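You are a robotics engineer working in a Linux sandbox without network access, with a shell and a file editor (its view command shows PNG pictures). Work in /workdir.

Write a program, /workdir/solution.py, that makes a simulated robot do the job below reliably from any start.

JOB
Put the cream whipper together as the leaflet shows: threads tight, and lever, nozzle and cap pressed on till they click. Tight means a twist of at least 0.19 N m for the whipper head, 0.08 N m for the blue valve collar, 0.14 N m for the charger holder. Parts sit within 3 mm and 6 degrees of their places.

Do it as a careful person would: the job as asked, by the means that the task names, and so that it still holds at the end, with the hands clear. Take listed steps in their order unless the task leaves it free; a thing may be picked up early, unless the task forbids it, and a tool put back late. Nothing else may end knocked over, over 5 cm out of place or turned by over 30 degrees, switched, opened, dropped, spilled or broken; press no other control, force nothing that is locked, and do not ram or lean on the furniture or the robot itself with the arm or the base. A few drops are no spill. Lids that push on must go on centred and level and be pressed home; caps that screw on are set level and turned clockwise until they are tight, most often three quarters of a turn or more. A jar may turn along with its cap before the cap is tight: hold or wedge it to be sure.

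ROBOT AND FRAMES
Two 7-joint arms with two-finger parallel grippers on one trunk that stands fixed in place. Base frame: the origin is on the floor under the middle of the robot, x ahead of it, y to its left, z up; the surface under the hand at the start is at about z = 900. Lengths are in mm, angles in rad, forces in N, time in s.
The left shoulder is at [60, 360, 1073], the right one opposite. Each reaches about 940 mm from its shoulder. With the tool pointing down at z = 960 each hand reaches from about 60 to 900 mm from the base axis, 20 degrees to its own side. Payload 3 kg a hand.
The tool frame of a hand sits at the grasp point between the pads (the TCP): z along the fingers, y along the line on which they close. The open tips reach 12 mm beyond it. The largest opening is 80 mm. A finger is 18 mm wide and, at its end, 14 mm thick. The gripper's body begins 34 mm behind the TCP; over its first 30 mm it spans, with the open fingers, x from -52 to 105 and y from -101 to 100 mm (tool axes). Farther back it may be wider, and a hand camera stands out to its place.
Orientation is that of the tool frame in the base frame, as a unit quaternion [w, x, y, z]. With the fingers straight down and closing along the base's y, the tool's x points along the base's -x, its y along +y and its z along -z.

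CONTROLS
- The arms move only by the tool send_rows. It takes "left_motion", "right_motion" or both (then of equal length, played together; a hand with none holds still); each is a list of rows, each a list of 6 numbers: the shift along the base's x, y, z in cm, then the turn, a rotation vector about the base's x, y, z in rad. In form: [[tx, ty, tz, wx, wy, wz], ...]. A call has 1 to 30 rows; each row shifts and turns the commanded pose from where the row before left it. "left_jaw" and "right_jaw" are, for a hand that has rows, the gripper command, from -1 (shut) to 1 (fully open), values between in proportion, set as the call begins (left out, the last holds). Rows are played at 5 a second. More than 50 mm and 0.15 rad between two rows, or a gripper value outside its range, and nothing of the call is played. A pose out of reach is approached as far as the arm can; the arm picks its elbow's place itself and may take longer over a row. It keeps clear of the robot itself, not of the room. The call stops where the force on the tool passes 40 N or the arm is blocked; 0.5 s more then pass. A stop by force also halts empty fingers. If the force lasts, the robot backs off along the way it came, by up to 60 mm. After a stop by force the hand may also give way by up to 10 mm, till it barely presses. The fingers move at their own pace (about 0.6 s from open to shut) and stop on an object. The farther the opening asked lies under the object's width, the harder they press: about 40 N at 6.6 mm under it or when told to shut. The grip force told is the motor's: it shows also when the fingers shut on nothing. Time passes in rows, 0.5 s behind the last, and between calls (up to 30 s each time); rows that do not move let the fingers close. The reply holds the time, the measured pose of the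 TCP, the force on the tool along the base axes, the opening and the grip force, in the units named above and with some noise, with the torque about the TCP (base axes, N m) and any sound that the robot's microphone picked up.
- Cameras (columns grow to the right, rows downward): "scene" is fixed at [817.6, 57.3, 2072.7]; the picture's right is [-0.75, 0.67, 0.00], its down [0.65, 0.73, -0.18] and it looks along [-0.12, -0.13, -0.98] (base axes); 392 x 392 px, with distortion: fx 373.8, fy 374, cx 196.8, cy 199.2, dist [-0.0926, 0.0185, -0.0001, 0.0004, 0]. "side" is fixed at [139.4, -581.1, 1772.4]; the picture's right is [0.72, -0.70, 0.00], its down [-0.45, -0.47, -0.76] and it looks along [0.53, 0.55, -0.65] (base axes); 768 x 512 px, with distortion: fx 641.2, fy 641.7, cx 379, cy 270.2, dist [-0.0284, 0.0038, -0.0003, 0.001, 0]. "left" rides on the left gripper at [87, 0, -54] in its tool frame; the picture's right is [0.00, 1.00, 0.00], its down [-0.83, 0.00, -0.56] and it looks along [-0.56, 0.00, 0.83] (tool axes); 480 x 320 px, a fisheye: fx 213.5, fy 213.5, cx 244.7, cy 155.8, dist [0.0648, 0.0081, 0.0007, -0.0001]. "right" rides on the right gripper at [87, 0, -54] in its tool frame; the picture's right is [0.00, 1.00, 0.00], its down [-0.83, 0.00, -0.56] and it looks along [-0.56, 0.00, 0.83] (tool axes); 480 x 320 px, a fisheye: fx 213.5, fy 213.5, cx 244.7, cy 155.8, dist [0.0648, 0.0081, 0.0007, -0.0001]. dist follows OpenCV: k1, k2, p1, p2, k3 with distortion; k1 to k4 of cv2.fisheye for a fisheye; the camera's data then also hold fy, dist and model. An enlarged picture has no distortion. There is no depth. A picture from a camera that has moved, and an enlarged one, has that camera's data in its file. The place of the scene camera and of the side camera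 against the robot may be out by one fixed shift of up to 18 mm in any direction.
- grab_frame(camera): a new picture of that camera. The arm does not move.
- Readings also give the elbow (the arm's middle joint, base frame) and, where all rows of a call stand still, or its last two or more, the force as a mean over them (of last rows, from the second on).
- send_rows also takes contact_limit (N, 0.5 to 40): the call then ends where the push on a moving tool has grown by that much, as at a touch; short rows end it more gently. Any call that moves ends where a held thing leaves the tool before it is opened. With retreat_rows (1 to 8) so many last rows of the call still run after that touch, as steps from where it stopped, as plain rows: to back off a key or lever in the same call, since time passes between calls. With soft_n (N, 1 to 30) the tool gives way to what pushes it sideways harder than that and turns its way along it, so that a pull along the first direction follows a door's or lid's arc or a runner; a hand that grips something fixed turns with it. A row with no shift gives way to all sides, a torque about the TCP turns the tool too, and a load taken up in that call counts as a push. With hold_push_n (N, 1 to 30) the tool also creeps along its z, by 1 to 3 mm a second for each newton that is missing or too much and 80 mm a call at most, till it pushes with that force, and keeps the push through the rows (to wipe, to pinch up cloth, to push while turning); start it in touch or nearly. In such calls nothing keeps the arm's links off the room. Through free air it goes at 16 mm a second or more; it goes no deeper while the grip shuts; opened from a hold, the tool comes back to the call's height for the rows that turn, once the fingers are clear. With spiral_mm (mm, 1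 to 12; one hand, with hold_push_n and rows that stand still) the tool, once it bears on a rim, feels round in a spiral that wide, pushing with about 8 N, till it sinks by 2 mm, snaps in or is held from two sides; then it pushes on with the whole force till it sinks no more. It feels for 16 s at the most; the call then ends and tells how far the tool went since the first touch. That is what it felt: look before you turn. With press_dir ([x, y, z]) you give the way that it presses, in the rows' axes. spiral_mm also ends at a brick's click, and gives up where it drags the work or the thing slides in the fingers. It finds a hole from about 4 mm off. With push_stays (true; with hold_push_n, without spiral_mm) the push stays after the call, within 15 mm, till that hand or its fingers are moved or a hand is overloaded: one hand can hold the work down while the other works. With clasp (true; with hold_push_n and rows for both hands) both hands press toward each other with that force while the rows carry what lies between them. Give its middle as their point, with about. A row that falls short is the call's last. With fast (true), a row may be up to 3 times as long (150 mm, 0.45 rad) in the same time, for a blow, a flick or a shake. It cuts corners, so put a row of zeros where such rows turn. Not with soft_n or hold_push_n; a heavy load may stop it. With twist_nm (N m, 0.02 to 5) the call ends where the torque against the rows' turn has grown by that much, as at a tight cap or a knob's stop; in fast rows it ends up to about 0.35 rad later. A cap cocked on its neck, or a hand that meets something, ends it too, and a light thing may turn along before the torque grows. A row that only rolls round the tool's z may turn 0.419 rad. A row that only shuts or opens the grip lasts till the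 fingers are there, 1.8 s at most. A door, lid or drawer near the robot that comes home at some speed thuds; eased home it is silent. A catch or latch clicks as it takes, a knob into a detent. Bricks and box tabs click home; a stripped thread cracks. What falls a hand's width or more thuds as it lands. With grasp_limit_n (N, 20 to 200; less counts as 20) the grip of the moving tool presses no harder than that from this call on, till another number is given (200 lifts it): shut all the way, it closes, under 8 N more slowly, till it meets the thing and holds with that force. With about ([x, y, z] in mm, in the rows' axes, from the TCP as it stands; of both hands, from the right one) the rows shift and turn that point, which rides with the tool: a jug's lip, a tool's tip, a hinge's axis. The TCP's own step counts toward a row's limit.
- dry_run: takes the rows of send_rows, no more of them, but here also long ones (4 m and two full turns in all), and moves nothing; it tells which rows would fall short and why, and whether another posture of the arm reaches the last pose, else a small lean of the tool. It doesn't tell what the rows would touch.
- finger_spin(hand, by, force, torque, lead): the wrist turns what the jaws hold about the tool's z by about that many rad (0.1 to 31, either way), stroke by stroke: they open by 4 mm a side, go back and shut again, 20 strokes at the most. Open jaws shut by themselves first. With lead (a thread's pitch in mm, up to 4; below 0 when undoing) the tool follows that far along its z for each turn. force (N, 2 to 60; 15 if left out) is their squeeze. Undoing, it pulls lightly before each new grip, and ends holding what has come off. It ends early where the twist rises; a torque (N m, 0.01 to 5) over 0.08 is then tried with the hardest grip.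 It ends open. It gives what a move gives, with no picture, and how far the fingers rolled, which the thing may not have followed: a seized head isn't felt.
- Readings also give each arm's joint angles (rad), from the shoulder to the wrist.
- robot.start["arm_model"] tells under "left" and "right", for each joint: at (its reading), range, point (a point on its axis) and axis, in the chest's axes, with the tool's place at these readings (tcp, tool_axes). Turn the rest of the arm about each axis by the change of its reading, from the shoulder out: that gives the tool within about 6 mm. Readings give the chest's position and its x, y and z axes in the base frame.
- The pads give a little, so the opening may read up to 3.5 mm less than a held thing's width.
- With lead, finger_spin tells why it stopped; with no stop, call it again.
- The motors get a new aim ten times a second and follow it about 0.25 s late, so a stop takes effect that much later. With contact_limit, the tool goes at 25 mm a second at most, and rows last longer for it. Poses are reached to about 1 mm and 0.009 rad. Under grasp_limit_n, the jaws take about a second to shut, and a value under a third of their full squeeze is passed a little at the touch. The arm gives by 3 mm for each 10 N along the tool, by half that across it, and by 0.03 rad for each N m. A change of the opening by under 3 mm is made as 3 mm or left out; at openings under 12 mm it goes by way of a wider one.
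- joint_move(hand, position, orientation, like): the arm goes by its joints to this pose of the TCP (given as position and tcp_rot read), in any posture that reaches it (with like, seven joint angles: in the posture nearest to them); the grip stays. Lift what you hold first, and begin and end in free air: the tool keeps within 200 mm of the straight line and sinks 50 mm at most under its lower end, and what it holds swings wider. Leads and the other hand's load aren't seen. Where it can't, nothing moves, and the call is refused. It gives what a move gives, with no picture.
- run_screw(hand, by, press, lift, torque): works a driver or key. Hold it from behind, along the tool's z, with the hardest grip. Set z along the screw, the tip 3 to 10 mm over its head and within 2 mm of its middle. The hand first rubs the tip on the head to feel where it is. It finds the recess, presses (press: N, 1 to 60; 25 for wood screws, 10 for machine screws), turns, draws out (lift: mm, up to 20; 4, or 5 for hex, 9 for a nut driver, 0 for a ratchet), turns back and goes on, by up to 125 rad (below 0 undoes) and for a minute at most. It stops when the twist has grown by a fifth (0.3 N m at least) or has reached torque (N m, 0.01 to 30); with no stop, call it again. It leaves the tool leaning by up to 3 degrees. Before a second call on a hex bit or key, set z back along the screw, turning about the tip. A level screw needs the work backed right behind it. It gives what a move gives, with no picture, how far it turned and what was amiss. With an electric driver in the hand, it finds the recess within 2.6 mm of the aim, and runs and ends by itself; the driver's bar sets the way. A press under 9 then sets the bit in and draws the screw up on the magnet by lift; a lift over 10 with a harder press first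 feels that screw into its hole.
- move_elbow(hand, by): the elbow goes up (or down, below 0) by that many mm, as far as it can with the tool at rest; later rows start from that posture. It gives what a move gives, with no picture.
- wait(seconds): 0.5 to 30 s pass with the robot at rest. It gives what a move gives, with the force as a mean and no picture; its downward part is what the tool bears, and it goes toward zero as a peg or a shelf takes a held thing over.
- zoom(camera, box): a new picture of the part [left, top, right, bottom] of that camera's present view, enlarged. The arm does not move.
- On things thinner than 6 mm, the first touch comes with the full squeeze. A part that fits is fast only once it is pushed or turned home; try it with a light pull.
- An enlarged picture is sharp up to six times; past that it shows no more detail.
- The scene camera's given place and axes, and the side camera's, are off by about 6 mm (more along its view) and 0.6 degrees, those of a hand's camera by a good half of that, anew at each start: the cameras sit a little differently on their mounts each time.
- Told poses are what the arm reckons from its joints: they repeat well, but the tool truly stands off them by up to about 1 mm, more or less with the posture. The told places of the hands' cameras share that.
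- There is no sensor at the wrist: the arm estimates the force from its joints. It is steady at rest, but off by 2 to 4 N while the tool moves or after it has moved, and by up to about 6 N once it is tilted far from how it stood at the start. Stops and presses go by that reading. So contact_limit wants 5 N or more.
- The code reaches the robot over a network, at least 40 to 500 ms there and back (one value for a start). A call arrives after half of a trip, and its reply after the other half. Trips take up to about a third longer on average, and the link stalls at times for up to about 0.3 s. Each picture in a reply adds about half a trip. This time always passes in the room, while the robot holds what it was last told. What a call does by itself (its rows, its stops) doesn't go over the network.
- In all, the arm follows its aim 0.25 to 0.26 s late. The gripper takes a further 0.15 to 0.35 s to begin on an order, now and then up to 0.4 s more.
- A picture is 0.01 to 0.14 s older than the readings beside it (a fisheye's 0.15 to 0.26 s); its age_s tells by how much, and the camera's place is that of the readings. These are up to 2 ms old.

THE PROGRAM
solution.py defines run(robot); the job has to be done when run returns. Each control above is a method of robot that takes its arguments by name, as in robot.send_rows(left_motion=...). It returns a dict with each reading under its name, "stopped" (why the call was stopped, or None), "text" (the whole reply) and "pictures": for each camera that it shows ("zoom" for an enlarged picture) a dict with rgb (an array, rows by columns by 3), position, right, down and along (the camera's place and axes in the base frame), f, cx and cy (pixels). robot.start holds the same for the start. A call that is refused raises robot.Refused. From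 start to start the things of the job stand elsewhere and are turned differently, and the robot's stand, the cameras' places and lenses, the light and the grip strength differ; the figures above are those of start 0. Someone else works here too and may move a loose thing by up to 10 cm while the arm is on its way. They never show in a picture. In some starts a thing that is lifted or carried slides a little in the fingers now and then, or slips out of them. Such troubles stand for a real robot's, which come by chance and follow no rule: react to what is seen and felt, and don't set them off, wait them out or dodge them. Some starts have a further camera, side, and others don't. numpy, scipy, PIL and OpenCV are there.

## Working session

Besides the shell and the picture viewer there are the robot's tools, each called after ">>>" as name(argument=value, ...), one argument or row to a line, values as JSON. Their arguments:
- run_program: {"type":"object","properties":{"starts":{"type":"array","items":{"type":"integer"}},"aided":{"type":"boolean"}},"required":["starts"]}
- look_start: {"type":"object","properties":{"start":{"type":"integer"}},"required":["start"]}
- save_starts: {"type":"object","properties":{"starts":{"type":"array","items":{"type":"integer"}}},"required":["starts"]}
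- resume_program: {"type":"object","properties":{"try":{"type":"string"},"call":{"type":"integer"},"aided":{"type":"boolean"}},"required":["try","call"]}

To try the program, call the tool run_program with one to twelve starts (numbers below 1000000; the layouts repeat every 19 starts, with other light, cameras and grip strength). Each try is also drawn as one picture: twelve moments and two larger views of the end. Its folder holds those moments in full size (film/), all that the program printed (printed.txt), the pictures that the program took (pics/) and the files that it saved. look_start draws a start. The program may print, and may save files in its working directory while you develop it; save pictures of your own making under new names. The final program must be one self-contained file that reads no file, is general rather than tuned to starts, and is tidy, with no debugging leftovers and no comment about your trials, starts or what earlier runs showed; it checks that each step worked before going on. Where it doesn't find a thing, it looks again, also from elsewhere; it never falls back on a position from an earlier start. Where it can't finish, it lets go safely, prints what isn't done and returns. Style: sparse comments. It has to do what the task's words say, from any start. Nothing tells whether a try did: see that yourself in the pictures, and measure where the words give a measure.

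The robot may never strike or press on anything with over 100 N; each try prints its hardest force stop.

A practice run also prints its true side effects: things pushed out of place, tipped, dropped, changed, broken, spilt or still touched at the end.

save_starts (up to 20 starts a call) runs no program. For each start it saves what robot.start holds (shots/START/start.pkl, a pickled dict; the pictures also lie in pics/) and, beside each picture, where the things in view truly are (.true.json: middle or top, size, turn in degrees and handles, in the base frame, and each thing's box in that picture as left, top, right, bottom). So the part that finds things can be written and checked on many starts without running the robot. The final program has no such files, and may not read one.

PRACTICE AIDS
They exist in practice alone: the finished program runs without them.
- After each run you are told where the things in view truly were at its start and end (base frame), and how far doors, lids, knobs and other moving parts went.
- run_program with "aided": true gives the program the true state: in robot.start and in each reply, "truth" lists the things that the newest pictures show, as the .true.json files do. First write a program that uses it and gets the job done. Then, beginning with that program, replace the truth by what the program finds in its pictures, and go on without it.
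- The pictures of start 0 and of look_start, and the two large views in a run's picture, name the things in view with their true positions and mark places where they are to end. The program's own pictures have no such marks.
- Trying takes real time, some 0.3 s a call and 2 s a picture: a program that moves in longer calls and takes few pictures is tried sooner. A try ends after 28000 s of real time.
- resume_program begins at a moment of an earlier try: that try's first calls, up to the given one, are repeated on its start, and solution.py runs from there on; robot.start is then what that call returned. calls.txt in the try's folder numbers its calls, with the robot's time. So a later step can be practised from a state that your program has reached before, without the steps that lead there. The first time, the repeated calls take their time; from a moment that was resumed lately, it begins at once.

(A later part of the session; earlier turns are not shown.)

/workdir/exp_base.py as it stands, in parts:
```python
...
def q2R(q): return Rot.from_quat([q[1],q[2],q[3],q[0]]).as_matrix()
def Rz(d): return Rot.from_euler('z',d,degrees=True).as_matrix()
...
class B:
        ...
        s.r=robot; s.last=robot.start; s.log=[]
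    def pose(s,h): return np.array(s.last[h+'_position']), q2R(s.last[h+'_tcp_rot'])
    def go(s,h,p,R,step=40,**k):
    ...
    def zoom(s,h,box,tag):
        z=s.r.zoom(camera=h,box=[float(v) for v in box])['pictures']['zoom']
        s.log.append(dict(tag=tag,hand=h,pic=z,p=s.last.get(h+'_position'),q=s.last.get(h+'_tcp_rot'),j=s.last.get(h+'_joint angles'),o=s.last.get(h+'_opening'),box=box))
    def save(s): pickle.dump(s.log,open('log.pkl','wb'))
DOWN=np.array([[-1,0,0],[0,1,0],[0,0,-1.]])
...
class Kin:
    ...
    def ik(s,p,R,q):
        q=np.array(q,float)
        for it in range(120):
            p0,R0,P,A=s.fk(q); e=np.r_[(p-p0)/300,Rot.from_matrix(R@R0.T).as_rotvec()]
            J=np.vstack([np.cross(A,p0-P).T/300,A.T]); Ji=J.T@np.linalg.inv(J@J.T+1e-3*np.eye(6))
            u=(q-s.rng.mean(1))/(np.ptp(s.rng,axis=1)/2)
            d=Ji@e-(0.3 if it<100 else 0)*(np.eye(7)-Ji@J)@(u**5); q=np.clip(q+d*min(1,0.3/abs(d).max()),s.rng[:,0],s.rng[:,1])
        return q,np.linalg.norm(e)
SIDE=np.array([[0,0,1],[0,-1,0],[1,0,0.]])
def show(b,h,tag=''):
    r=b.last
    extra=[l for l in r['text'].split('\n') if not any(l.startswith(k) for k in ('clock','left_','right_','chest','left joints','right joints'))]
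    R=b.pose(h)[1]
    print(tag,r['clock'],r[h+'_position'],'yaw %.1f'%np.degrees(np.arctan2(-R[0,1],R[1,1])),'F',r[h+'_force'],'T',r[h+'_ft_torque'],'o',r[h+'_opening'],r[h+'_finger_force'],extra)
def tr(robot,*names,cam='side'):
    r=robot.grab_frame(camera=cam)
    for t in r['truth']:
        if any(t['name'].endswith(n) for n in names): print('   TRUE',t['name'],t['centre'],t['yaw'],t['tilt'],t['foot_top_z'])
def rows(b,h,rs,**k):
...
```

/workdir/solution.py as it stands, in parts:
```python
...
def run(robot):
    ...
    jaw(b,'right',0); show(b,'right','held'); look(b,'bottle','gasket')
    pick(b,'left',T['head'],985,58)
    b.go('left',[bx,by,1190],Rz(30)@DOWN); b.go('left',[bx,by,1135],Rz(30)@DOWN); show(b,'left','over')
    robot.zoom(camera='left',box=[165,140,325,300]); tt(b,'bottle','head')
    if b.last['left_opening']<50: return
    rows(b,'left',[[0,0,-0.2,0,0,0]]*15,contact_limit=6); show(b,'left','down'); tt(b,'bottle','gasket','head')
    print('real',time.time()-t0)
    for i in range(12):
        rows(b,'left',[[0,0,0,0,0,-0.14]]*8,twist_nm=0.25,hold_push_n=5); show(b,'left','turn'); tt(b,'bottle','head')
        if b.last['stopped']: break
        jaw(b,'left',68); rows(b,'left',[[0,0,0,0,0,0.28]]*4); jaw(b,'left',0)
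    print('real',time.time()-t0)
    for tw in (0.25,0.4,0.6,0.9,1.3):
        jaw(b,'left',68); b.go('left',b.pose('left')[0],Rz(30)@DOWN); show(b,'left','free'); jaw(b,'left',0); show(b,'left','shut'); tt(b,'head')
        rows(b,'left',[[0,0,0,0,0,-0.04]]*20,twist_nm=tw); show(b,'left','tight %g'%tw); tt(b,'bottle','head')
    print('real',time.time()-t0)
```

>>> run_program(
  starts=[0,2,3],
  aided=true,
)

```text
start 0: the program ran to its end; ended at 193 s after 103 calls; force stops 0; side effects: whipper bottle is still touched; whipper head is still touched; picture: runs/006_start0/film.png
truly, at the start (base frame, mm): whipper bottle middle [660.0, 40.0, 1033.0], turned -90.0 degrees; red gasket middle [600.0, 190.0, 969.0], turned -90.0 degrees; brass valve middle [600.0, 310.0, 977.0], turned -90.0 degrees; cream charger middle [745.0, -110.0, 997.0], turned -90.0 degrees; whipper head middle [730.0, 195.0, 982.0], turned -90.0 degrees; blue valve collar middle [730.0, 320.0, 983.0], turned -90.0 degrees; blue lever middle [601.0, -100.0, 972.0], turned -90.0 degrees; charger holder middle [745.0, -200.0, 1000.0], turned -90.0 degrees; white nozzle middle [615.0, -200.0, 986.0], turned -90.0 degrees; red nozzle cap middle [675.0, -280.0, 972.0], turned -90.0 degrees; kitchen scale tare button middle [664.0, 465.0, 919.0], slid to -0.0 (shut 0.0, open 2.0); pastry board middle [685.0, 40.0, 938.0], turned -90.0 degrees; dial middle [890.0, 350.0, 948.0], turned to 0.0 degrees (shut 0.0, open 355.0)
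truly, at the end (base frame, mm): whipper bottle middle [659.0, 40.0, 1033.0], turned -91.0 degrees; red gasket middle [659.0, 40.0, 1100.0], turned -91.0 degrees; brass valve middle [600.0, 310.0, 977.0], turned -90.0 degrees; cream charger middle [745.0, -110.0, 997.0], turned -90.0 degrees; whipper head middle [659.0, 40.0, 1107.0], turned -138.0 degrees; blue valve collar middle [730.0, 320.0, 983.0], turned -90.0 degrees; blue lever middle [601.0, -100.0, 972.0], turned -90.0 degrees; charger holder middle [745.0, -200.0, 1000.0], turned -90.0 degrees; white nozzle middle [615.0, -200.0, 986.0], turned -90.0 degrees; red nozzle cap middle [675.0, -280.0, 972.0], turned -90.0 degrees; pastry board middle [685.0, 40.0, 938.0], turned -90.0 degrees; lid middle [960.0, 50.0, 944.0], turned -82.0 degrees; cream cheese tub middle [960.0, 50.0, 923.0], turned -82.0 degrees; dial middle [890.0, 350.0, 948.0], turned to 0.0 degrees (shut 0.0, open 355.0); kitchen timer middle [890.0, 350.0, 917.0], turned -90.0 degrees; lid middle [1050.0, 220.0, 1020.0], turned -100.0 degrees
truly, parts that move: kitchen scale tare button slides from 0 (shut) to 2 (open) mm: -0 at the start, -0 to -0 on the way, -0 at the end; dial turns from 0 (shut) to 355 (open) degrees: 0 at the start, 0 to 0 on the way, 0 at the end
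0, 40.0, 1108.0] -18.0 0 [1089.0, 1126.0]
real 463.740926027298
free 146.1 [659.3, 39.5, 1092.3] yaw 29.5 F [-2.1, 0.8, 3.9] T [-0.07, -0.17, 0.09] o 67.9 0.0 []
shut 147.4 [659.5, 39.5, 1092.2] yaw 29.4 F [-1.6, -1.4, 3.8] T [0.11, -0.21, 0.03] o 56.6 40.1 []
   TRUE head [660.0, 40.0, 1108.0] 18.0 0 [1090.0, 1127.0]
tight 0.25 152.8 [659.4, 39.8, 1091.9] yaw -16.1 F [2.5, -3.0, 3.4] T [0.01, 0.15, 0.09] o 56.6 39.9 []
   TRUE bottle [660.0, 40.0, 1033.0] -90.0 0 [964.0, 1102.0]
   TRUE head [660.0, 40.0, 1108.0] -28.0 0 [1089.0, 1126.0]
free 156.1 [660.1, 39.5, 1092.0] yaw 29.8 F [-3.2, -1.2, 7.0] T [-0.1, -0.21, 0.08] o 67.7 0.2 []
shut 157.6 [659.8, 39.6, 1092.1] yaw 29.8 F [-3.2, -2.9, 4.0] T [-0.13, -0.22, 0.14] o 57.1 39.9 []
   TRUE head [660.0, 40.0, 1108.0] -1.0 0 [1089.0, 1126.0]
tight 0.4 162.2 [659.6, 39.9, 1091.7] yaw -15.7 F [-0.6, 0.1, 4.8] T [-0.03, 0.09, 0.01] o 57.1 39.6 []
   TRUE bottle [660.0, 40.0, 1033.0] -91.0 0 [964.0, 1102.0]
   TRUE head [660.0, 40.0, 1107.0] -46.0 0 [1089.0, 1126.0]
free 166.3 [659.7, 40.1, 1092.0] yaw 30.1 F [-0.9, -0.1, 3.4] T [-0.19, -0.01, 0.06] o 68.2 0.1 []
shut 168.1 [659.8, 39.6, 1092.0] yaw 30.1 F [0.0, -1.9, 3.5] T [-0.08, -0.23, -0.05] o 57.6 39.8 []
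   TRUE head [660.0, 40.0, 1108.0] -40.0 0 [1089.0, 1126.0]
tight 0.6 172.7 [659.6, 39.5, 1091.4] yaw -15.6 F [-0.7, -1.1, 2.7] T [-0.12, -0.08, 0.16] o 57.6 40.0 []
   TRUE bottle [660.0, 40.0, 1033.0] -91.0 0 [964.0, 1102.0]
   TRUE head [660.0, 40.0, 1107.0] -85.0 0 [1089.0, 1126.0]
free 176.0 [659.7, 39.6, 1091.7] yaw 30.0 F [-2.6, -0.5, 4.4] T [-0.13, -0.23, 0.01] o 67.7 0.0 []
shut 177.7 [659.6, 39.4, 1091.6] yaw 30.0 F [-2.5, 1.0, 4.3] T [-0.27, -0.3, 0.05] o 57.6 39.5 []
   TRUE head [660.0, 40.0, 1107.0] -57.0 0 [1089.0, 1126.0]
tight 0.9 182.3 [659.5, 39.5, 1091.2] yaw -15.9 F [-1.4, -0.1, 5.7] T [0.01, 0.08, 0.06] o 57.6 39.6 []
   TRUE bottle [660.0, 40.0, 1033.0] -91.0 0 [964.0, 1102.0]
   TRUE head [660.0, 40.0, 1107.0] -103.0 0 [1089.0, 1126.0]
free 186.5 [659.7, 40.0, 1091.4] yaw 30.0 F [-2.1, -1.8, 3.0] T [0.1, -0.27, 0.01] o 67.7 0.2 []
shut 188.2 [659.9, 39.7, 1091.4] yaw 30.1 F [-0.8, -0.7, 4.3] T [-0.05, 0.04, 0.08] o 56.9 39.5 []
   TRUE head [660.0, 40.0, 1107.0] -92.0 0 [1089.0, 1126.0]
tight 1.3 192.8 [659.7, 39.5, 1091.0] yaw -15.6 F [3.0, -2.5, 1.9] T [0.09, 0.02, 0.01] o 56.9 40.0 []
   TRUE bottle [660.0, 40.0, 1033.0] -91.0 0 [964.0, 1102.0]
   TRUE head [659.0, 40.0, 1107.0] -138.0 0 [1088.0, 1125.0]
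real 670.4972546100616

start 2: the program ran to its end; ended at 148 s after 80 calls; force stops 0; side effects: whipper bottle is still touched; whipper head is still touched; picture: runs/006_start2/film.png
truly, at the start (base frame, mm): whipper bottle middle [660.0, -10.0, 1033.0], turned -90.0 degrees; red gasket middle [600.0, 140.0, 969.0], turned -90.0 degrees; brass valve middle [600.0, 260.0, 977.0], turned -90.0 degrees; cream charger middle [745.0, -160.0, 997.0], turned -90.0 degrees; whipper head middle [730.0, 145.0, 982.0], turned -90.0 degrees; blue valve collar middle [730.0, 270.0, 983.0], turned -90.0 degrees; blue lever middle [601.0, -150.0, 972.0], turned -90.0 degrees; charger holder middle [745.0, -250.0, 1000.0], turned -90.0 degrees; white nozzle middle [615.0, -250.0, 986.0], turned -90.0 degrees; red nozzle cap middle [675.0, -330.0, 972.0], turned -90.0 degrees; pastry board middle [685.0, -10.0, 938.0], turned -90.0 degrees
truly, at the end (base frame, mm): whipper bottle middle [660.0, -9.0, 1033.0], turned -90.0 degrees; red gasket middle [660.0, -9.0, 1099.0], turned -100.0 degrees; brass valve middle [600.0, 260.0, 977.0], turned -90.0 degrees; cream charger middle [745.0, -160.0, 997.0], turned -90.0 degrees; whipper head middle [660.0, -9.0, 1108.0], turned 10.0 degrees; blue valve collar middle [730.0, 270.0, 983.0], turned -90.0 degrees; blue lever middle [601.0, -150.0, 972.0], turned -90.0 degrees; charger holder middle [745.0, -250.0, 1000.0], turned -90.0 degrees; white nozzle middle [615.0, -250.0, 986.0], turned -90.0 degrees; red nozzle cap middle [675.0, -330.0, 972.0], turned -90.0 degrees; pastry board middle [685.0, -10.0, 938.0], turned -90.0 degrees; lid middle [960.0, 0.0, 944.0], turned -82.0 degrees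; cream cheese tub middle [960.0, 0.0, 923.0], turned -82.0 degrees; dial middle [890.0, 300.0, 948.0], turned to 0.0 degrees (shut 0.0, open 355.0); kitchen timer middle [890.0, 300.0, 917.0], turned -90.0 degrees; leaflet middle [971.0, -285.0, 1033.0], turned -86.0 degrees
truly, parts that move: kitchen scale tare button slides from 0 (shut) to 2 (open) mm: -0 at the start, -0 to -0 on the way, -0 at the end; dial turns from 0 (shut) to 355 (open) degrees: 0 at the start, 0 to 0 on the way, 0 at the end
.0, 1110.0] -122.0 0 [1091.0, 1128.0]
real 285.8300983905792
free 99.8 [660.1, -9.1, 1098.2] yaw 30.0 F [-0.4, -1.7, -0.1] T [0.24, 0.06, -0.18] o 67.7 0.1 []
shut 101.4 [660.2, -9.3, 1098.2] yaw 29.9 F [2.0, -1.6, 0.1] T [0.1, 0.1, -0.14] o 57.5 42.0 []
   TRUE head [660.0, -9.0, 1110.0] -121.0 0 [1091.0, 1128.0]
tight 0.25 108.8 [660.2, -9.4, 1097.8] yaw -15.7 F [-2.7, 0.0, 0.0] T [-0.14, -0.22, -0.17] o 57.5 41.9 []
   TRUE bottle [660.0, -9.0, 1033.0] -90.0 0 [964.0, 1102.0]
   TRUE head [660.0, -9.0, 1110.0] -167.0 0 [1091.0, 1128.0]
free 112.6 [660.0, -9.4, 1098.4] yaw 30.0 F [0.0, -1.7, -0.4] T [0.09, 0.15, -0.06] o 68.3 0.0 []
shut 114.6 [660.0, -9.6, 1098.6] yaw 30.0 F [0.6, -0.4, 0.0] T [0.08, 0.37, -0.1] o 57.5 42.1 []
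   TRUE head [660.0, -10.0, 1110.0] -167.0 0 [1091.0, 1128.0]
tight 0.4 120.0 [659.6, -9.3, 1098.2] yaw -15.7 F [2.2, -1.8, -0.7] T [0.15, 0.16, -0.03] o 57.5 41.7 []
   TRUE bottle [660.0, -10.0, 1033.0] -90.0 0 [964.0, 1102.0]
   TRUE head [660.0, -10.0, 1109.0] 148.0 0 [1091.0, 1128.0]
free 123.1 [659.9, -9.9, 1098.4] yaw 29.9 F [1.6, -0.9, 0.6] T [0.13, 0.15, -0.12] o 68.3 0.1 []
shut 124.8 [659.7, -9.6, 1098.0] yaw 29.9 F [0.0, -0.9, 1.2] T [0.1, -0.04, 0.01] o 57.5 42.2 []
   TRUE head [660.0, -10.0, 1109.0] 148.0 0 [1091.0, 1128.0]
tight 0.6 129.3 [659.7, -9.3, 1097.6] yaw -16.1 F [-1.3, 1.7, 2.6] T [0.11, -0.02, 0.0] o 57.5 41.5 []
   TRUE bottle [660.0, -10.0, 1033.0] -90.0 0 [964.0, 1102.0]
   TRUE head [660.0, -10.0, 1109.0] 102.0 0 [1090.0, 1127.0]
free 132.2 [659.9, -9.1, 1098.4] yaw 30.0 F [0.0, 0.7, 0.5] T [-0.25, 0.01, -0.17] o 68.3 0.0 []
shut 133.9 [660.0, -9.3, 1098.4] yaw 30.0 F [-2.5, 0.6, 2.8] T [-0.06, -0.11, -0.14] o 57.5 41.9 []
   TRUE head [660.0, -9.0, 1109.0] 102.0 0 [1090.0, 1127.0]
tight 0.9 138.4 [659.9, -9.4, 1098.0] yaw -15.7 F [-2.3, -0.1, 1.1] T [0.04, -0.3, -0.03] o 57.5 41.7 []
   TRUE bottle [660.0, -10.0, 1033.0] -90.0 0 [964.0, 1102.0]
   TRUE head [660.0, -9.0, 1108.0] 56.0 0 [1090.0, 1127.0]
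free 142.0 [659.8, -9.3, 1098.2] yaw 30.0 F [0.5, -1.3, -0.1] T [0.11, -0.07, 0.01] o 67.7 0.1 []
shut 143.6 [659.8, -9.5, 1098.2] yaw 29.9 F [1.0, -1.5, -0.2] T [0.12, -0.07, -0.01] o 57.5 41.5 []
   TRUE head [660.0, -9.0, 1108.0] 56.0 0 [1090.0, 1127.0]
tight 1.3 148.2 [659.8, -9.3, 1097.8] yaw -15.9 F [0.5, -2.4, 0.9] T [0.14, -0.07, -0.07] o 57.5 41.5 []
   TRUE bottle [660.0, -9.0, 1033.0] -90.0 0 [964.0, 1102.0]
   TRUE head [660.0, -9.0, 1108.0] 10.0 0 [1089.0, 1126.0]
real 474.62886238098145

start 3: the program ran to its end; ended at 190 s after 84 calls; force stops 0; side effects: whipper bottle is still touched; whipper head is still touched; picture: runs/006_start3/film.png
truly, at the start (base frame, mm): whipper bottle middle [660.0, -60.0, 1033.0], turned -90.0 degrees; red gasket middle [600.0, 90.0, 969.0], turned -90.0 degrees; brass valve middle [600.0, 210.0, 977.0], turned -90.0 degrees; cream charger middle [745.0, -210.0, 997.0], turned -90.0 degrees; whipper head middle [730.0, 95.0, 982.0], turned -90.0 degrees; blue valve collar middle [730.0, 220.0, 983.0], turned -90.0 degrees; blue lever middle [601.0, -200.0, 972.0], turned -90.0 degrees; charger holder middle [745.0, -300.0, 1000.0], turned -90.0 degrees; white nozzle middle [615.0, -300.0, 986.0], turned -90.0 degrees; red nozzle cap middle [675.0, -380.0, 972.0], turned -90.0 degrees; pastry board middle [685.0, -60.0, 938.0], turned -90.0 degrees
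truly, at the end (base frame, mm): whipper bottle middle [660.0, -60.0, 1033.0], turned -92.0 degrees; red gasket middle [660.0, -61.0, 1099.0], turned -91.0 degrees; brass valve middle [600.0, 210.0, 977.0], turned -90.0 degrees; cream charger middle [745.0, -210.0, 997.0], turned -90.0 degrees; whipper head middle [660.0, -60.0, 1108.0], turned 19.0 degrees; blue valve collar middle [730.0, 220.0, 983.0], turned -90.0 degrees; blue lever middle [601.0, -200.0, 972.0], turned -90.0 degrees; charger holder middle [745.0, -300.0, 1000.0], turned -90.0 degrees; white nozzle middle [615.0, -300.0, 986.0], turned -90.0 degrees; red nozzle cap middle [675.0, -380.0, 972.0], turned -90.0 degrees; pastry board middle [685.0, -60.0, 938.0], turned -90.0 degrees; lid middle [960.0, -50.0, 944.0], turned -82.0 degrees; cream cheese tub middle [960.0, -50.0, 923.0], turned -82.0 degrees; dial middle [890.0, 250.0, 948.0], turned to 0.0 degrees (shut 0.0, open 355.0); kitchen timer middle [890.0, 250.0, 917.0], turned -90.0 degrees; lid middle [1050.0, 120.0, 1020.0], turned -100.0 degrees
truly, parts that move: kitchen scale tare button slides from 0 (shut) to 2 (open) mm: -0 at the start, -0 to -0 on the way, -0 at the end; dial turns from 0 (shut) to 355 (open) degrees: 0 at the start, 0 to 0 on the way, 0 at the end
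3.0 0 [1091.0, 1128.0]
real 394.5457067489624
free 137.0 [661.0, -60.9, 1094.3] yaw 29.9 F [0.8, 0.2, -0.1] T [0.09, 0.04, 0.0] o 67.8 0.2 []
shut 139.1 [661.0, -60.3, 1094.2] yaw 29.8 F [-0.8, 2.1, 1.1] T [-0.06, 0.05, -0.1] o 57.2 37.7 []
   TRUE head [660.0, -61.0, 1110.0] -112.0 0 [1091.0, 1129.0]
tight 0.25 146.1 [660.7, -60.7, 1093.8] yaw -15.9 F [-0.1, 0.0, 0.4] T [-0.01, -0.19, 0.01] o 57.2 37.5 []
   TRUE bottle [660.0, -60.0, 1033.0] -91.0 0 [964.0, 1102.0]
   TRUE head [660.0, -60.0, 1110.0] -157.0 0 [1091.0, 1128.0]
free 150.0 [660.2, -61.4, 1093.9] yaw 30.3 F [0.4, 1.4, 0.6] T [-0.12, -0.11, 0.05] o 68.2 0.1 []
shut 152.1 [660.1, -60.6, 1093.8] yaw 30.1 F [-1.9, 3.3, 0.8] T [-0.11, -0.32, 0.0] o 57.0 38.1 []
   TRUE head [660.0, -61.0, 1110.0] -158.0 0 [1091.0, 1128.0]
tight 0.4 157.0 [660.3, -60.6, 1093.5] yaw -15.7 F [0.9, 0.6, -0.2] T [0.01, 0.14, 0.07] o 57.0 37.5 []
   TRUE bottle [660.0, -60.0, 1033.0] -91.0 0 [964.0, 1102.0]
   TRUE head [660.0, -60.0, 1109.0] 157.0 0 [1091.0, 1128.0]
free 160.9 [660.8, -60.7, 1093.6] yaw 29.8 F [0.2, 1.1, 1.0] T [-0.02, -0.34, 0.07] o 68.0 0.2 []
shut 163.0 [660.6, -60.6, 1093.7] yaw 29.8 F [-1.5, 3.5, 1.9] T [0.07, -0.29, -0.04] o 57.0 37.5 []
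   TRUE head [660.0, -61.0, 1109.0] 156.0 0 [1091.0, 1128.0]
tight 0.6 167.9 [660.6, -60.7, 1093.3] yaw -15.7 F [-1.0, 1.8, 0.9] T [0.02, -0.14, 0.1] o 57.0 38.4 []
   TRUE bottle [660.0, -60.0, 1033.0] -91.0 0 [964.0, 1102.0]
   TRUE head [660.0, -60.0, 1109.0] 111.0 0 [1090.0, 1127.0]
free 171.6 [660.9, -61.2, 1094.3] yaw 29.9 F [0.4, -0.5, -0.9] T [0.09, -0.1, -0.06] o 68.0 0.1 []
shut 173.6 [660.8, -60.5, 1094.4] yaw 29.8 F [0.0, -0.2, -0.4] T [0.04, 0.01, 0.1] o 56.8 38.2 []
   TRUE head [660.0, -61.0, 1109.0] 110.0 0 [1090.0, 1127.0]
tight 0.9 178.6 [660.3, -60.7, 1093.9] yaw -15.7 F [0.1, -0.1, 0.4] T [-0.04, -0.3, 0.05] o 56.8 38.2 []
   TRUE bottle [660.0, -60.0, 1033.0] -92.0 0 [964.0, 1102.0]
   TRUE head [660.0, -60.0, 1108.0] 65.0 0 [1090.0, 1127.0]
free 182.5 [660.4, -60.7, 1094.6] yaw 30.0 F [0.4, 1.1, -0.4] T [-0.11, -0.05, -0.01] o 67.8 0.1 []
shut 184.8 [660.5, -60.6, 1094.6] yaw 30.0 F [2.6, 0.4, -0.6] T [0.18, 0.03, 0.02] o 56.8 38.1 []
   TRUE head [660.0, -61.0, 1108.0] 65.0 0 [1090.0, 1127.0]
tight 1.3 189.7 [660.3, -60.8, 1094.2] yaw -15.7 F [1.8, 0.4, -0.5] T [-0.12, -0.13, 0.01] o 56.8 38.0 []
   TRUE bottle [660.0, -60.0, 1033.0] -92.0 0 [964.0, 1102.0]
   TRUE head [660.0, -60.0, 1108.0] 19.0 0 [1090.0, 1127.0]
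real 628.8594930171967
```

```bash
cd /workdir; ls runs; cat runs/006_start0/printed.txt | cut -c1-170 | head -50; grep real runs/00[678]*/printed.txt
```

```text
002_start0
003_start0
004_start0
005_start1
006_start0
006_start2
006_start3
picked 7.9 [600.5, 190.2, 979.6] yaw -0.0 F [-1.5, -1.5, 1.4] T [-0.04, -0.19, 0.03] o 20.6 18.2 []
14
   TRUE gasket [599.0, 190.0, 1181.0] -90.0 2 [1175.0, 1187.0]
over 14.0 [660.3, 39.5, 1125.7] yaw -0.0 F [-2.3, -0.7, 0.7] T [-0.06, -0.16, 0.03] o 20.6 18.2 []
down 16.6 [660.4, 39.4, 1114.3] yaw -0.0 F [-1.1, -0.5, 1.3] T [-0.03, -0.15, 0.14] o 20.6 18.1 ["stopped in row 9 (left hand): the force on the tool changed by as much a
   TRUE bottle [660.0, 40.0, 1033.0] -90.0 0 [964.0, 1102.0]
   TRUE gasket [660.0, 40.0, 1105.0] -90.0 2 [1098.0, 1111.0]
   TRUE bottle [660.0, 40.0, 1033.0] -90.0 0 [964.0, 1102.0]
   TRUE gasket [660.0, 40.0, 1099.0] -90.0 0 [1094.0, 1105.0]
back 20.1 [659.7, 40.0, 1189.6] yaw 40.3 F [-1.6, 0.5, 0.7] T [-0.22, -0.04, 0.08] o 79.7 0.0 []
air 0.08 22.7 [660.7, 41.0, 1190.1] yaw -40.5 F [-0.5, -0.2, 0.3] T [-0.12, 0.02, -0.06] o 79.7 0.0 []
back 25.8 [659.4, 39.7, 1190.0] yaw 40.9 F [-3.1, 1.0, 1.7] T [-0.2, -0.31, 0.0] o 79.7 0.0 []
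air 0.15 28.8 [659.4, 39.6, 1189.9] yaw -39.8 F [-0.9, 0.0, 1.1] T [-0.07, 0.02, 0.06] o 79.7 0.0 []
in 39.8 [657.6, 39.6, 1020.2] yaw 179.8 F [-3.3, 0.8, 0.7] T [-0.1, -1.0, 0.07] o 79.9 0.2 []
held 41.7 [657.5, 39.6, 1020.4] yaw 179.8 F [-3.2, 0.3, 0.7] T [-0.12, -1.05, 0.15] o 59.5 39.7 []
   TRUE bottle [660.0, 40.0, 1033.0] -90.0 0 [964.0, 1102.0]
   TRUE gasket [660.0, 40.0, 1099.0] -90.0 0 [1094.0, 1105.0]
picked 49.4 [730.1, 194.3, 985.5] yaw 0.0 F [-0.8, -1.0, 2.7] T [0.03, 0.02, -0.03] o 57.6 39.6 []
over 55.6 [659.8, 40.5, 1135.0] yaw 30.0 F [-1.4, 0.2, 0.3] T [-0.17, -0.05, 0.07] o 57.6 40.0 []
   TRUE bottle [660.0, 40.0, 1033.0] -90.0 0 [964.0, 1102.0]
   TRUE head [660.0, 41.0, 1132.0] -60.0 0 [1114.0, 1151.0]
down 59.0 [659.8, 39.7, 1116.4] yaw 30.0 F [-2.0, -0.9, 1.9] T [0.08, -0.08, 0.07] o 57.6 39.4 ["stopped in row 13 (left hand): the force on the tool changed by as much a
   TRUE bottle [660.0, 40.0, 1033.0] -90.0 0 [964.0, 1102.0]
   TRUE gasket [660.0, 40.0, 1100.0] -90.0 0 [1094.0, 1105.0]
   TRUE head [660.0, 40.0, 1113.0] -60.0 0 [1095.0, 1132.0]
real 130.5182409286499
turn 61.2 [660.0, 39.7, 1115.8] yaw -34.0 F [-0.1, -1.6, 5.5] T [0.05, 0.0, 0.03] o 57.6 40.5 []
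   TRUE bottle [660.0, 40.0, 1033.0] -90.0 0 [964.0, 1102.0]
   TRUE head [660.0, 40.0, 1113.0] -124.0 0 [1094.0, 1131.0]
turn 68.7 [659.8, 39.8, 1113.1] yaw -33.8 F [-0.1, 1.0, 3.6] T [-0.16, 0.1, 0.08] o 57.4 40.1 []
   TRUE bottle [660.0, 40.0, 1033.0] -90.0 0 [964.0, 1102.0]
   TRUE head [660.0, 40.0, 1112.0] 172.0 0 [1094.0, 1131.0]
turn 75.8 [660.0, 39.6, 1110.1] yaw -34.1 F [-0.3, -1.5, 3.2] T [0.02, 0.23, 0.15] o 57.4 40.0 []
   TRUE bottle [660.0, 40.0, 1033.0] -90.0 0 [964.0, 1102.0]
   TRUE head [660.0, 40.0, 1112.0] 107.0 0 [1093.0, 1130.0]
turn 82.2 [660.0, 39.7, 1107.7] yaw -33.8 F [0.3, -1.7, 3.5] T [-0.03, 0.15, 0.03] o 57.1 40.0 []
   TRUE bottle [660.0, 40.0, 1033.0] -90.0 0 [964.0, 1102.0]
   TRUE head [660.0, 40.0, 1111.0] 43.0 0 [1093.0, 1130.0]
turn 90.0 [659.8, 39.9, 1105.6] yaw -33.6 F [0.3, -0.9, 6.8] T [-0.25, 0.11, 0.04] o 57.1 40.1 []
   TRUE bottle [660.0, 40.0, 1033.0] -90.0 0 [964.0, 1102.0]
   TRUE head [660.0, 40.0, 1111.0] -21.0 0 [1092.0, 1129.0]
turn 97.5 [659.9, 39.6, 1103.5] yaw -34.0 F [-1.5, 0.1, 5.6] T [-0.26, 0.18, 0.03] o 57.4 40.0 []
   TRUE bottle [660.0, 40.0, 1033.0] -90.0 0 [964.0, 1102.0]
   TRUE head [660.0, 40.0, 1110.0] -85.0 0 [1092.0, 1129.0]
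turn 104.4 [659.9, 39.5, 1101.0] yaw -33.9 F [-1.5, -1.7, 5.2] T [-0.1, -0.18, 0.03] o 57.6 39.8 []
   TRUE bottle [660.0, 40.0, 1033.0] -90.0 0 [964.0, 1102.0]
   TRUE head [660.0, 40.0, 1110.0] -149.0 0 [1091.0, 1128.0]
turn 110.9 [659.7, 39.9, 1098.5] yaw -34.0 F [-1.6, -1.5, 3.9] T [-0.04, -0.04, 0.09] o 57.6 40.4 []
   TRUE bottle [660.0, 40.0, 1033.0] -90.0 0 [964.0, 1102.0]
   TRUE head [660.0, 40.0, 1109.0] 146.0 0 [1091.0, 1128.0]
runs/006_start0/printed.txt:real 130.5182409286499
runs/006_start0/printed.txt:real 463.740926027298
runs/006_start0/printed.txt:real 670.4972546100616
runs/006_start2/printed.txt:real 110.67313051223755
runs/006_start2/printed.txt:real 285.8300983905792
runs/006_start2/printed.txt:real 474.62886238098145
runs/006_start3/printed.txt:real 156.0703625679016
runs/006_start3/printed.txt:real 394.5457067489624
runs/006_start3/printed.txt:real 628.8594930171967
```

```bash
cd /workdir
cat > exp2.py <<'EOF'
LOG=open('log.txt','w')
def say(*a): print(*a,file=LOG,flush=True)
class C:
    def __init__(s,robot):
        s.r=robot; s.last=robot.start; s.cmd={h:s.pose(h) for h in('left','right')}
    def pose(s,h): return np.array(s.last[h+'_position']), q2R(s.last[h+'_tcp_rot'])
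    def send(s,h,rs,**k):
        rs=np.array(rs,float)
        if 'w' in k: k[h+'_jaw']=min(1,k.pop('w')/40-1)
        s.last=s.r.send_rows(**{h+'_motion':(rs*[.1,.1,.1,1,1,1]).tolist()},**k)
        p,R=s.cmd[h]
        for r in rs: p=p+r[:3]; R=Rot.from_rotvec(r[3:]).as_matrix()@R
        s.cmd[h]=(p,R)
        if s.last['stopped'] or 'hold_push_n' in k: s.cmd[h]=s.pose(h)
        if s.last['stopped'] and 'left the tool' in s.last['stopped']: say('DROP',s.last['clock'],s.pose(h)[0]); raise Drop()
    def go(s,h,p,R,step=45,pre=0,**k):
        p0,R0=s.cmd[h]; d=np.array(p)-p0; w=Rot.from_matrix(R@R0.T).as_rotvec()
        n=int(max(1,np.ceil(np.linalg.norm(d)/step),np.ceil(np.linalg.norm(w)/0.14)))
        s.send(h,[[0]*6]*pre+[list(d/n)+list(w/n)]*n,**k)
    def T(s,n): return [t for t in s.last['truth'] if t['name'].endswith(n)][0]
    def P(s,n): t=s.T(n); return np.array([*t['centre'][:2],t['foot_top_z'][0]])
    def show(s,h,tag,*names):
        r=s.last; R=s.pose(h)[1]
        extra=[l[:200] for l in r['text'].split('\n') if not any(l.startswith(k) for k in ('clock','left_','right_','chest','left joints','right joints'))]
        extra=[e.split(';')[0].replace('the force on the tool changed by as much as was asked','force') if e.startswith('stopped in') else e for e in extra]
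        say(tag,r['clock'],r[h+'_position'],'yaw %.0f'%np.degrees(np.arctan2(-R[0,1],R[1,1])),'F',r[h+'_force'],'Tz',r[h+'_ft_torque'][2],'o',r[h+'_opening'],r[h+'_finger_force'],*['| %s %d,%d,%d y%d t%d'%(n,*s.P(n),s.T(n)['yaw'],s.T(n)['tilt']) for n in names],*extra)
class Drop(Exception): pass
def D(yaw): return Rz(yaw)@DOWN
def pick(c,h,n,dz,w,shut=0,off=0):
    for i in range(3):
        try:
            g=c.P(n)+[off,0,0]; z=964+dz
            c.go(h,[g[0],g[1],max(z+60,c.cmd[h][0][2])],DOWN,w=w+16); c.go(h,[g[0],g[1],z+25],DOWN)
            g=c.P(n)+[off,0,0]; c.go(h,[g[0],g[1],z+20],DOWN); c.go(h,[g[0],g[1],z],DOWN,step=10)
            c.send(h,[[0]*6],w=shut); c.show(h,'picked',n)
            c.go(h,[g[0],g[1],z+20],DOWN,step=10); c.go(h,[g[0],g[1],1215+dz],DOWN); return
        except Drop:
            c.last=c.r.wait(seconds=1); c.show(h,'dropped',n)
            if c.T(n)['tilt']>10: raise
def over(c,h,n,xy,foot,yaw,off=0):
    c.go(h,[*xy,c.cmd[h][0][2]],D(yaw))
    d=c.pose(h)[0]-c.P(n); c.go(h,[*xy,foot+d[2]],D(yaw)); c.show(h,'over',n)
    c.r.zoom(camera=h,box=[175,140,315,280])
def hold(c,h,xy):
    k=Kin(c.r.start,h); q,e=k.ik(np.array([xy[0]-90,xy[1],1060]),SIDE,[0.3,0.5,0.2,1.9,-2,1.0,0.5]); x,y,z,w=Rot.from_matrix(SIDE).as_quat()
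    c.last=c.r.joint_move(hand=h,position=[xy[0]-150,xy[1],1150],orientation=[w,x,y,z],like=list(q)); c.cmd[h]=(np.array([xy[0]-150,xy[1],1150.]),SIDE)
    c.go(h,[xy[0]-70,xy[1],1019],SIDE,w=80); c.go(h,[xy[0]-2,xy[1],1019],SIDE,step=15); c.send(h,[[0]*6],w=0); c.show(h,'held','bottle')
def spot(c,x,y):
    th=c.T('head')['yaw']+90
    return (c.P('head')+Rz(th)@[x,y,0])[:2],th
def touch(c,h,n,mm,f=6): c.send(h,[[0,0,-2,0,0,0]]*(mm//2),contact_limit=f); c.show(h,'touch',n)
def screw(c,h,n,xy,w,a0,a1,lead,tw):
    z=c.pose(h)[0][2]-0.5
    for i in range(16):
        a=np.radians(a1-a0); m=int(np.ceil(abs(a)/0.3))
        c.send(h,[[0]*6]+[[0,0,0,0,0,a/m]]*m,twist_nm=tw,w=0); c.show(h,'turn',n,'bottle')
        if c.last['stopped']: break
        c.send(h,[[0]*6]+[[0,0,0,0,0,-a/m]]*m,w=w+8)
def leave(c,h,n,w,z=1240):
    c.send(h,[[0]*6],w=w); c.show(h,'open',n); c.go(h,[*c.cmd[h][0][:2],z],c.cmd[h][1]); c.show(h,'left',n)
def part1(c):
    h='left'; B=c.P('bottle')[:2]
    pick(c,h,'gasket',15,43,shut=38); over(c,h,'gasket',B,1108,0); touch(c,h,'gasket',20); leave(c,h,'gasket',56,1200)
    c.go(h,[B[0]+50,B[1]+200,1200],DOWN); hold(c,'right',B)
    pick(c,h,'head',21,58); over(c,h,'head',B,1110,47); touch(c,h,'head',24)
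    screw(c,h,'head',B,58,47,-47,3,0.25)
    c.last=c.r.wait(seconds=0.5); c.show(h,'rest','head')
    for tw in (0.25,0.35):
        c.send(h,[[0]*6],w=66); c.show(h,'opened','head'); c.go(h,c.cmd[h][0],D(20)); c.send(h,[[0]*6]+[[0,0,0,0,0,-0.04]]*25,twist_nm=tw,w=0); c.show(h,'tight%g'%tw,'head','bottle')
    leave(c,h,'head',70,1200)
    V,th=spot(c,7.3,15.4)
    pick(c,h,'valve',27,12); over(c,h,'valve',V,1130,0); touch(c,h,'valve',24); leave(c,h,'valve',24,1200)
    pick(c,h,'collar',26,25); over(c,h,'collar',V,1145,60); touch(c,h,'collar',36)
    for i in range(2):
        c.last=c.r.finger_spin(hand=h,by=20,force=20,torque=0.12,lead=2); c.cmd[h]=c.pose(h); c.show(h,'spin','collar','head')
    leave(c,h,'collar',36,1220)
EOF
cat exp_base.py exp2.py > solution.py; cat >> solution.py <<'EOF'
def run(robot):
    c=C(robot); part1(c)
EOF
```

```text
(no output)
```

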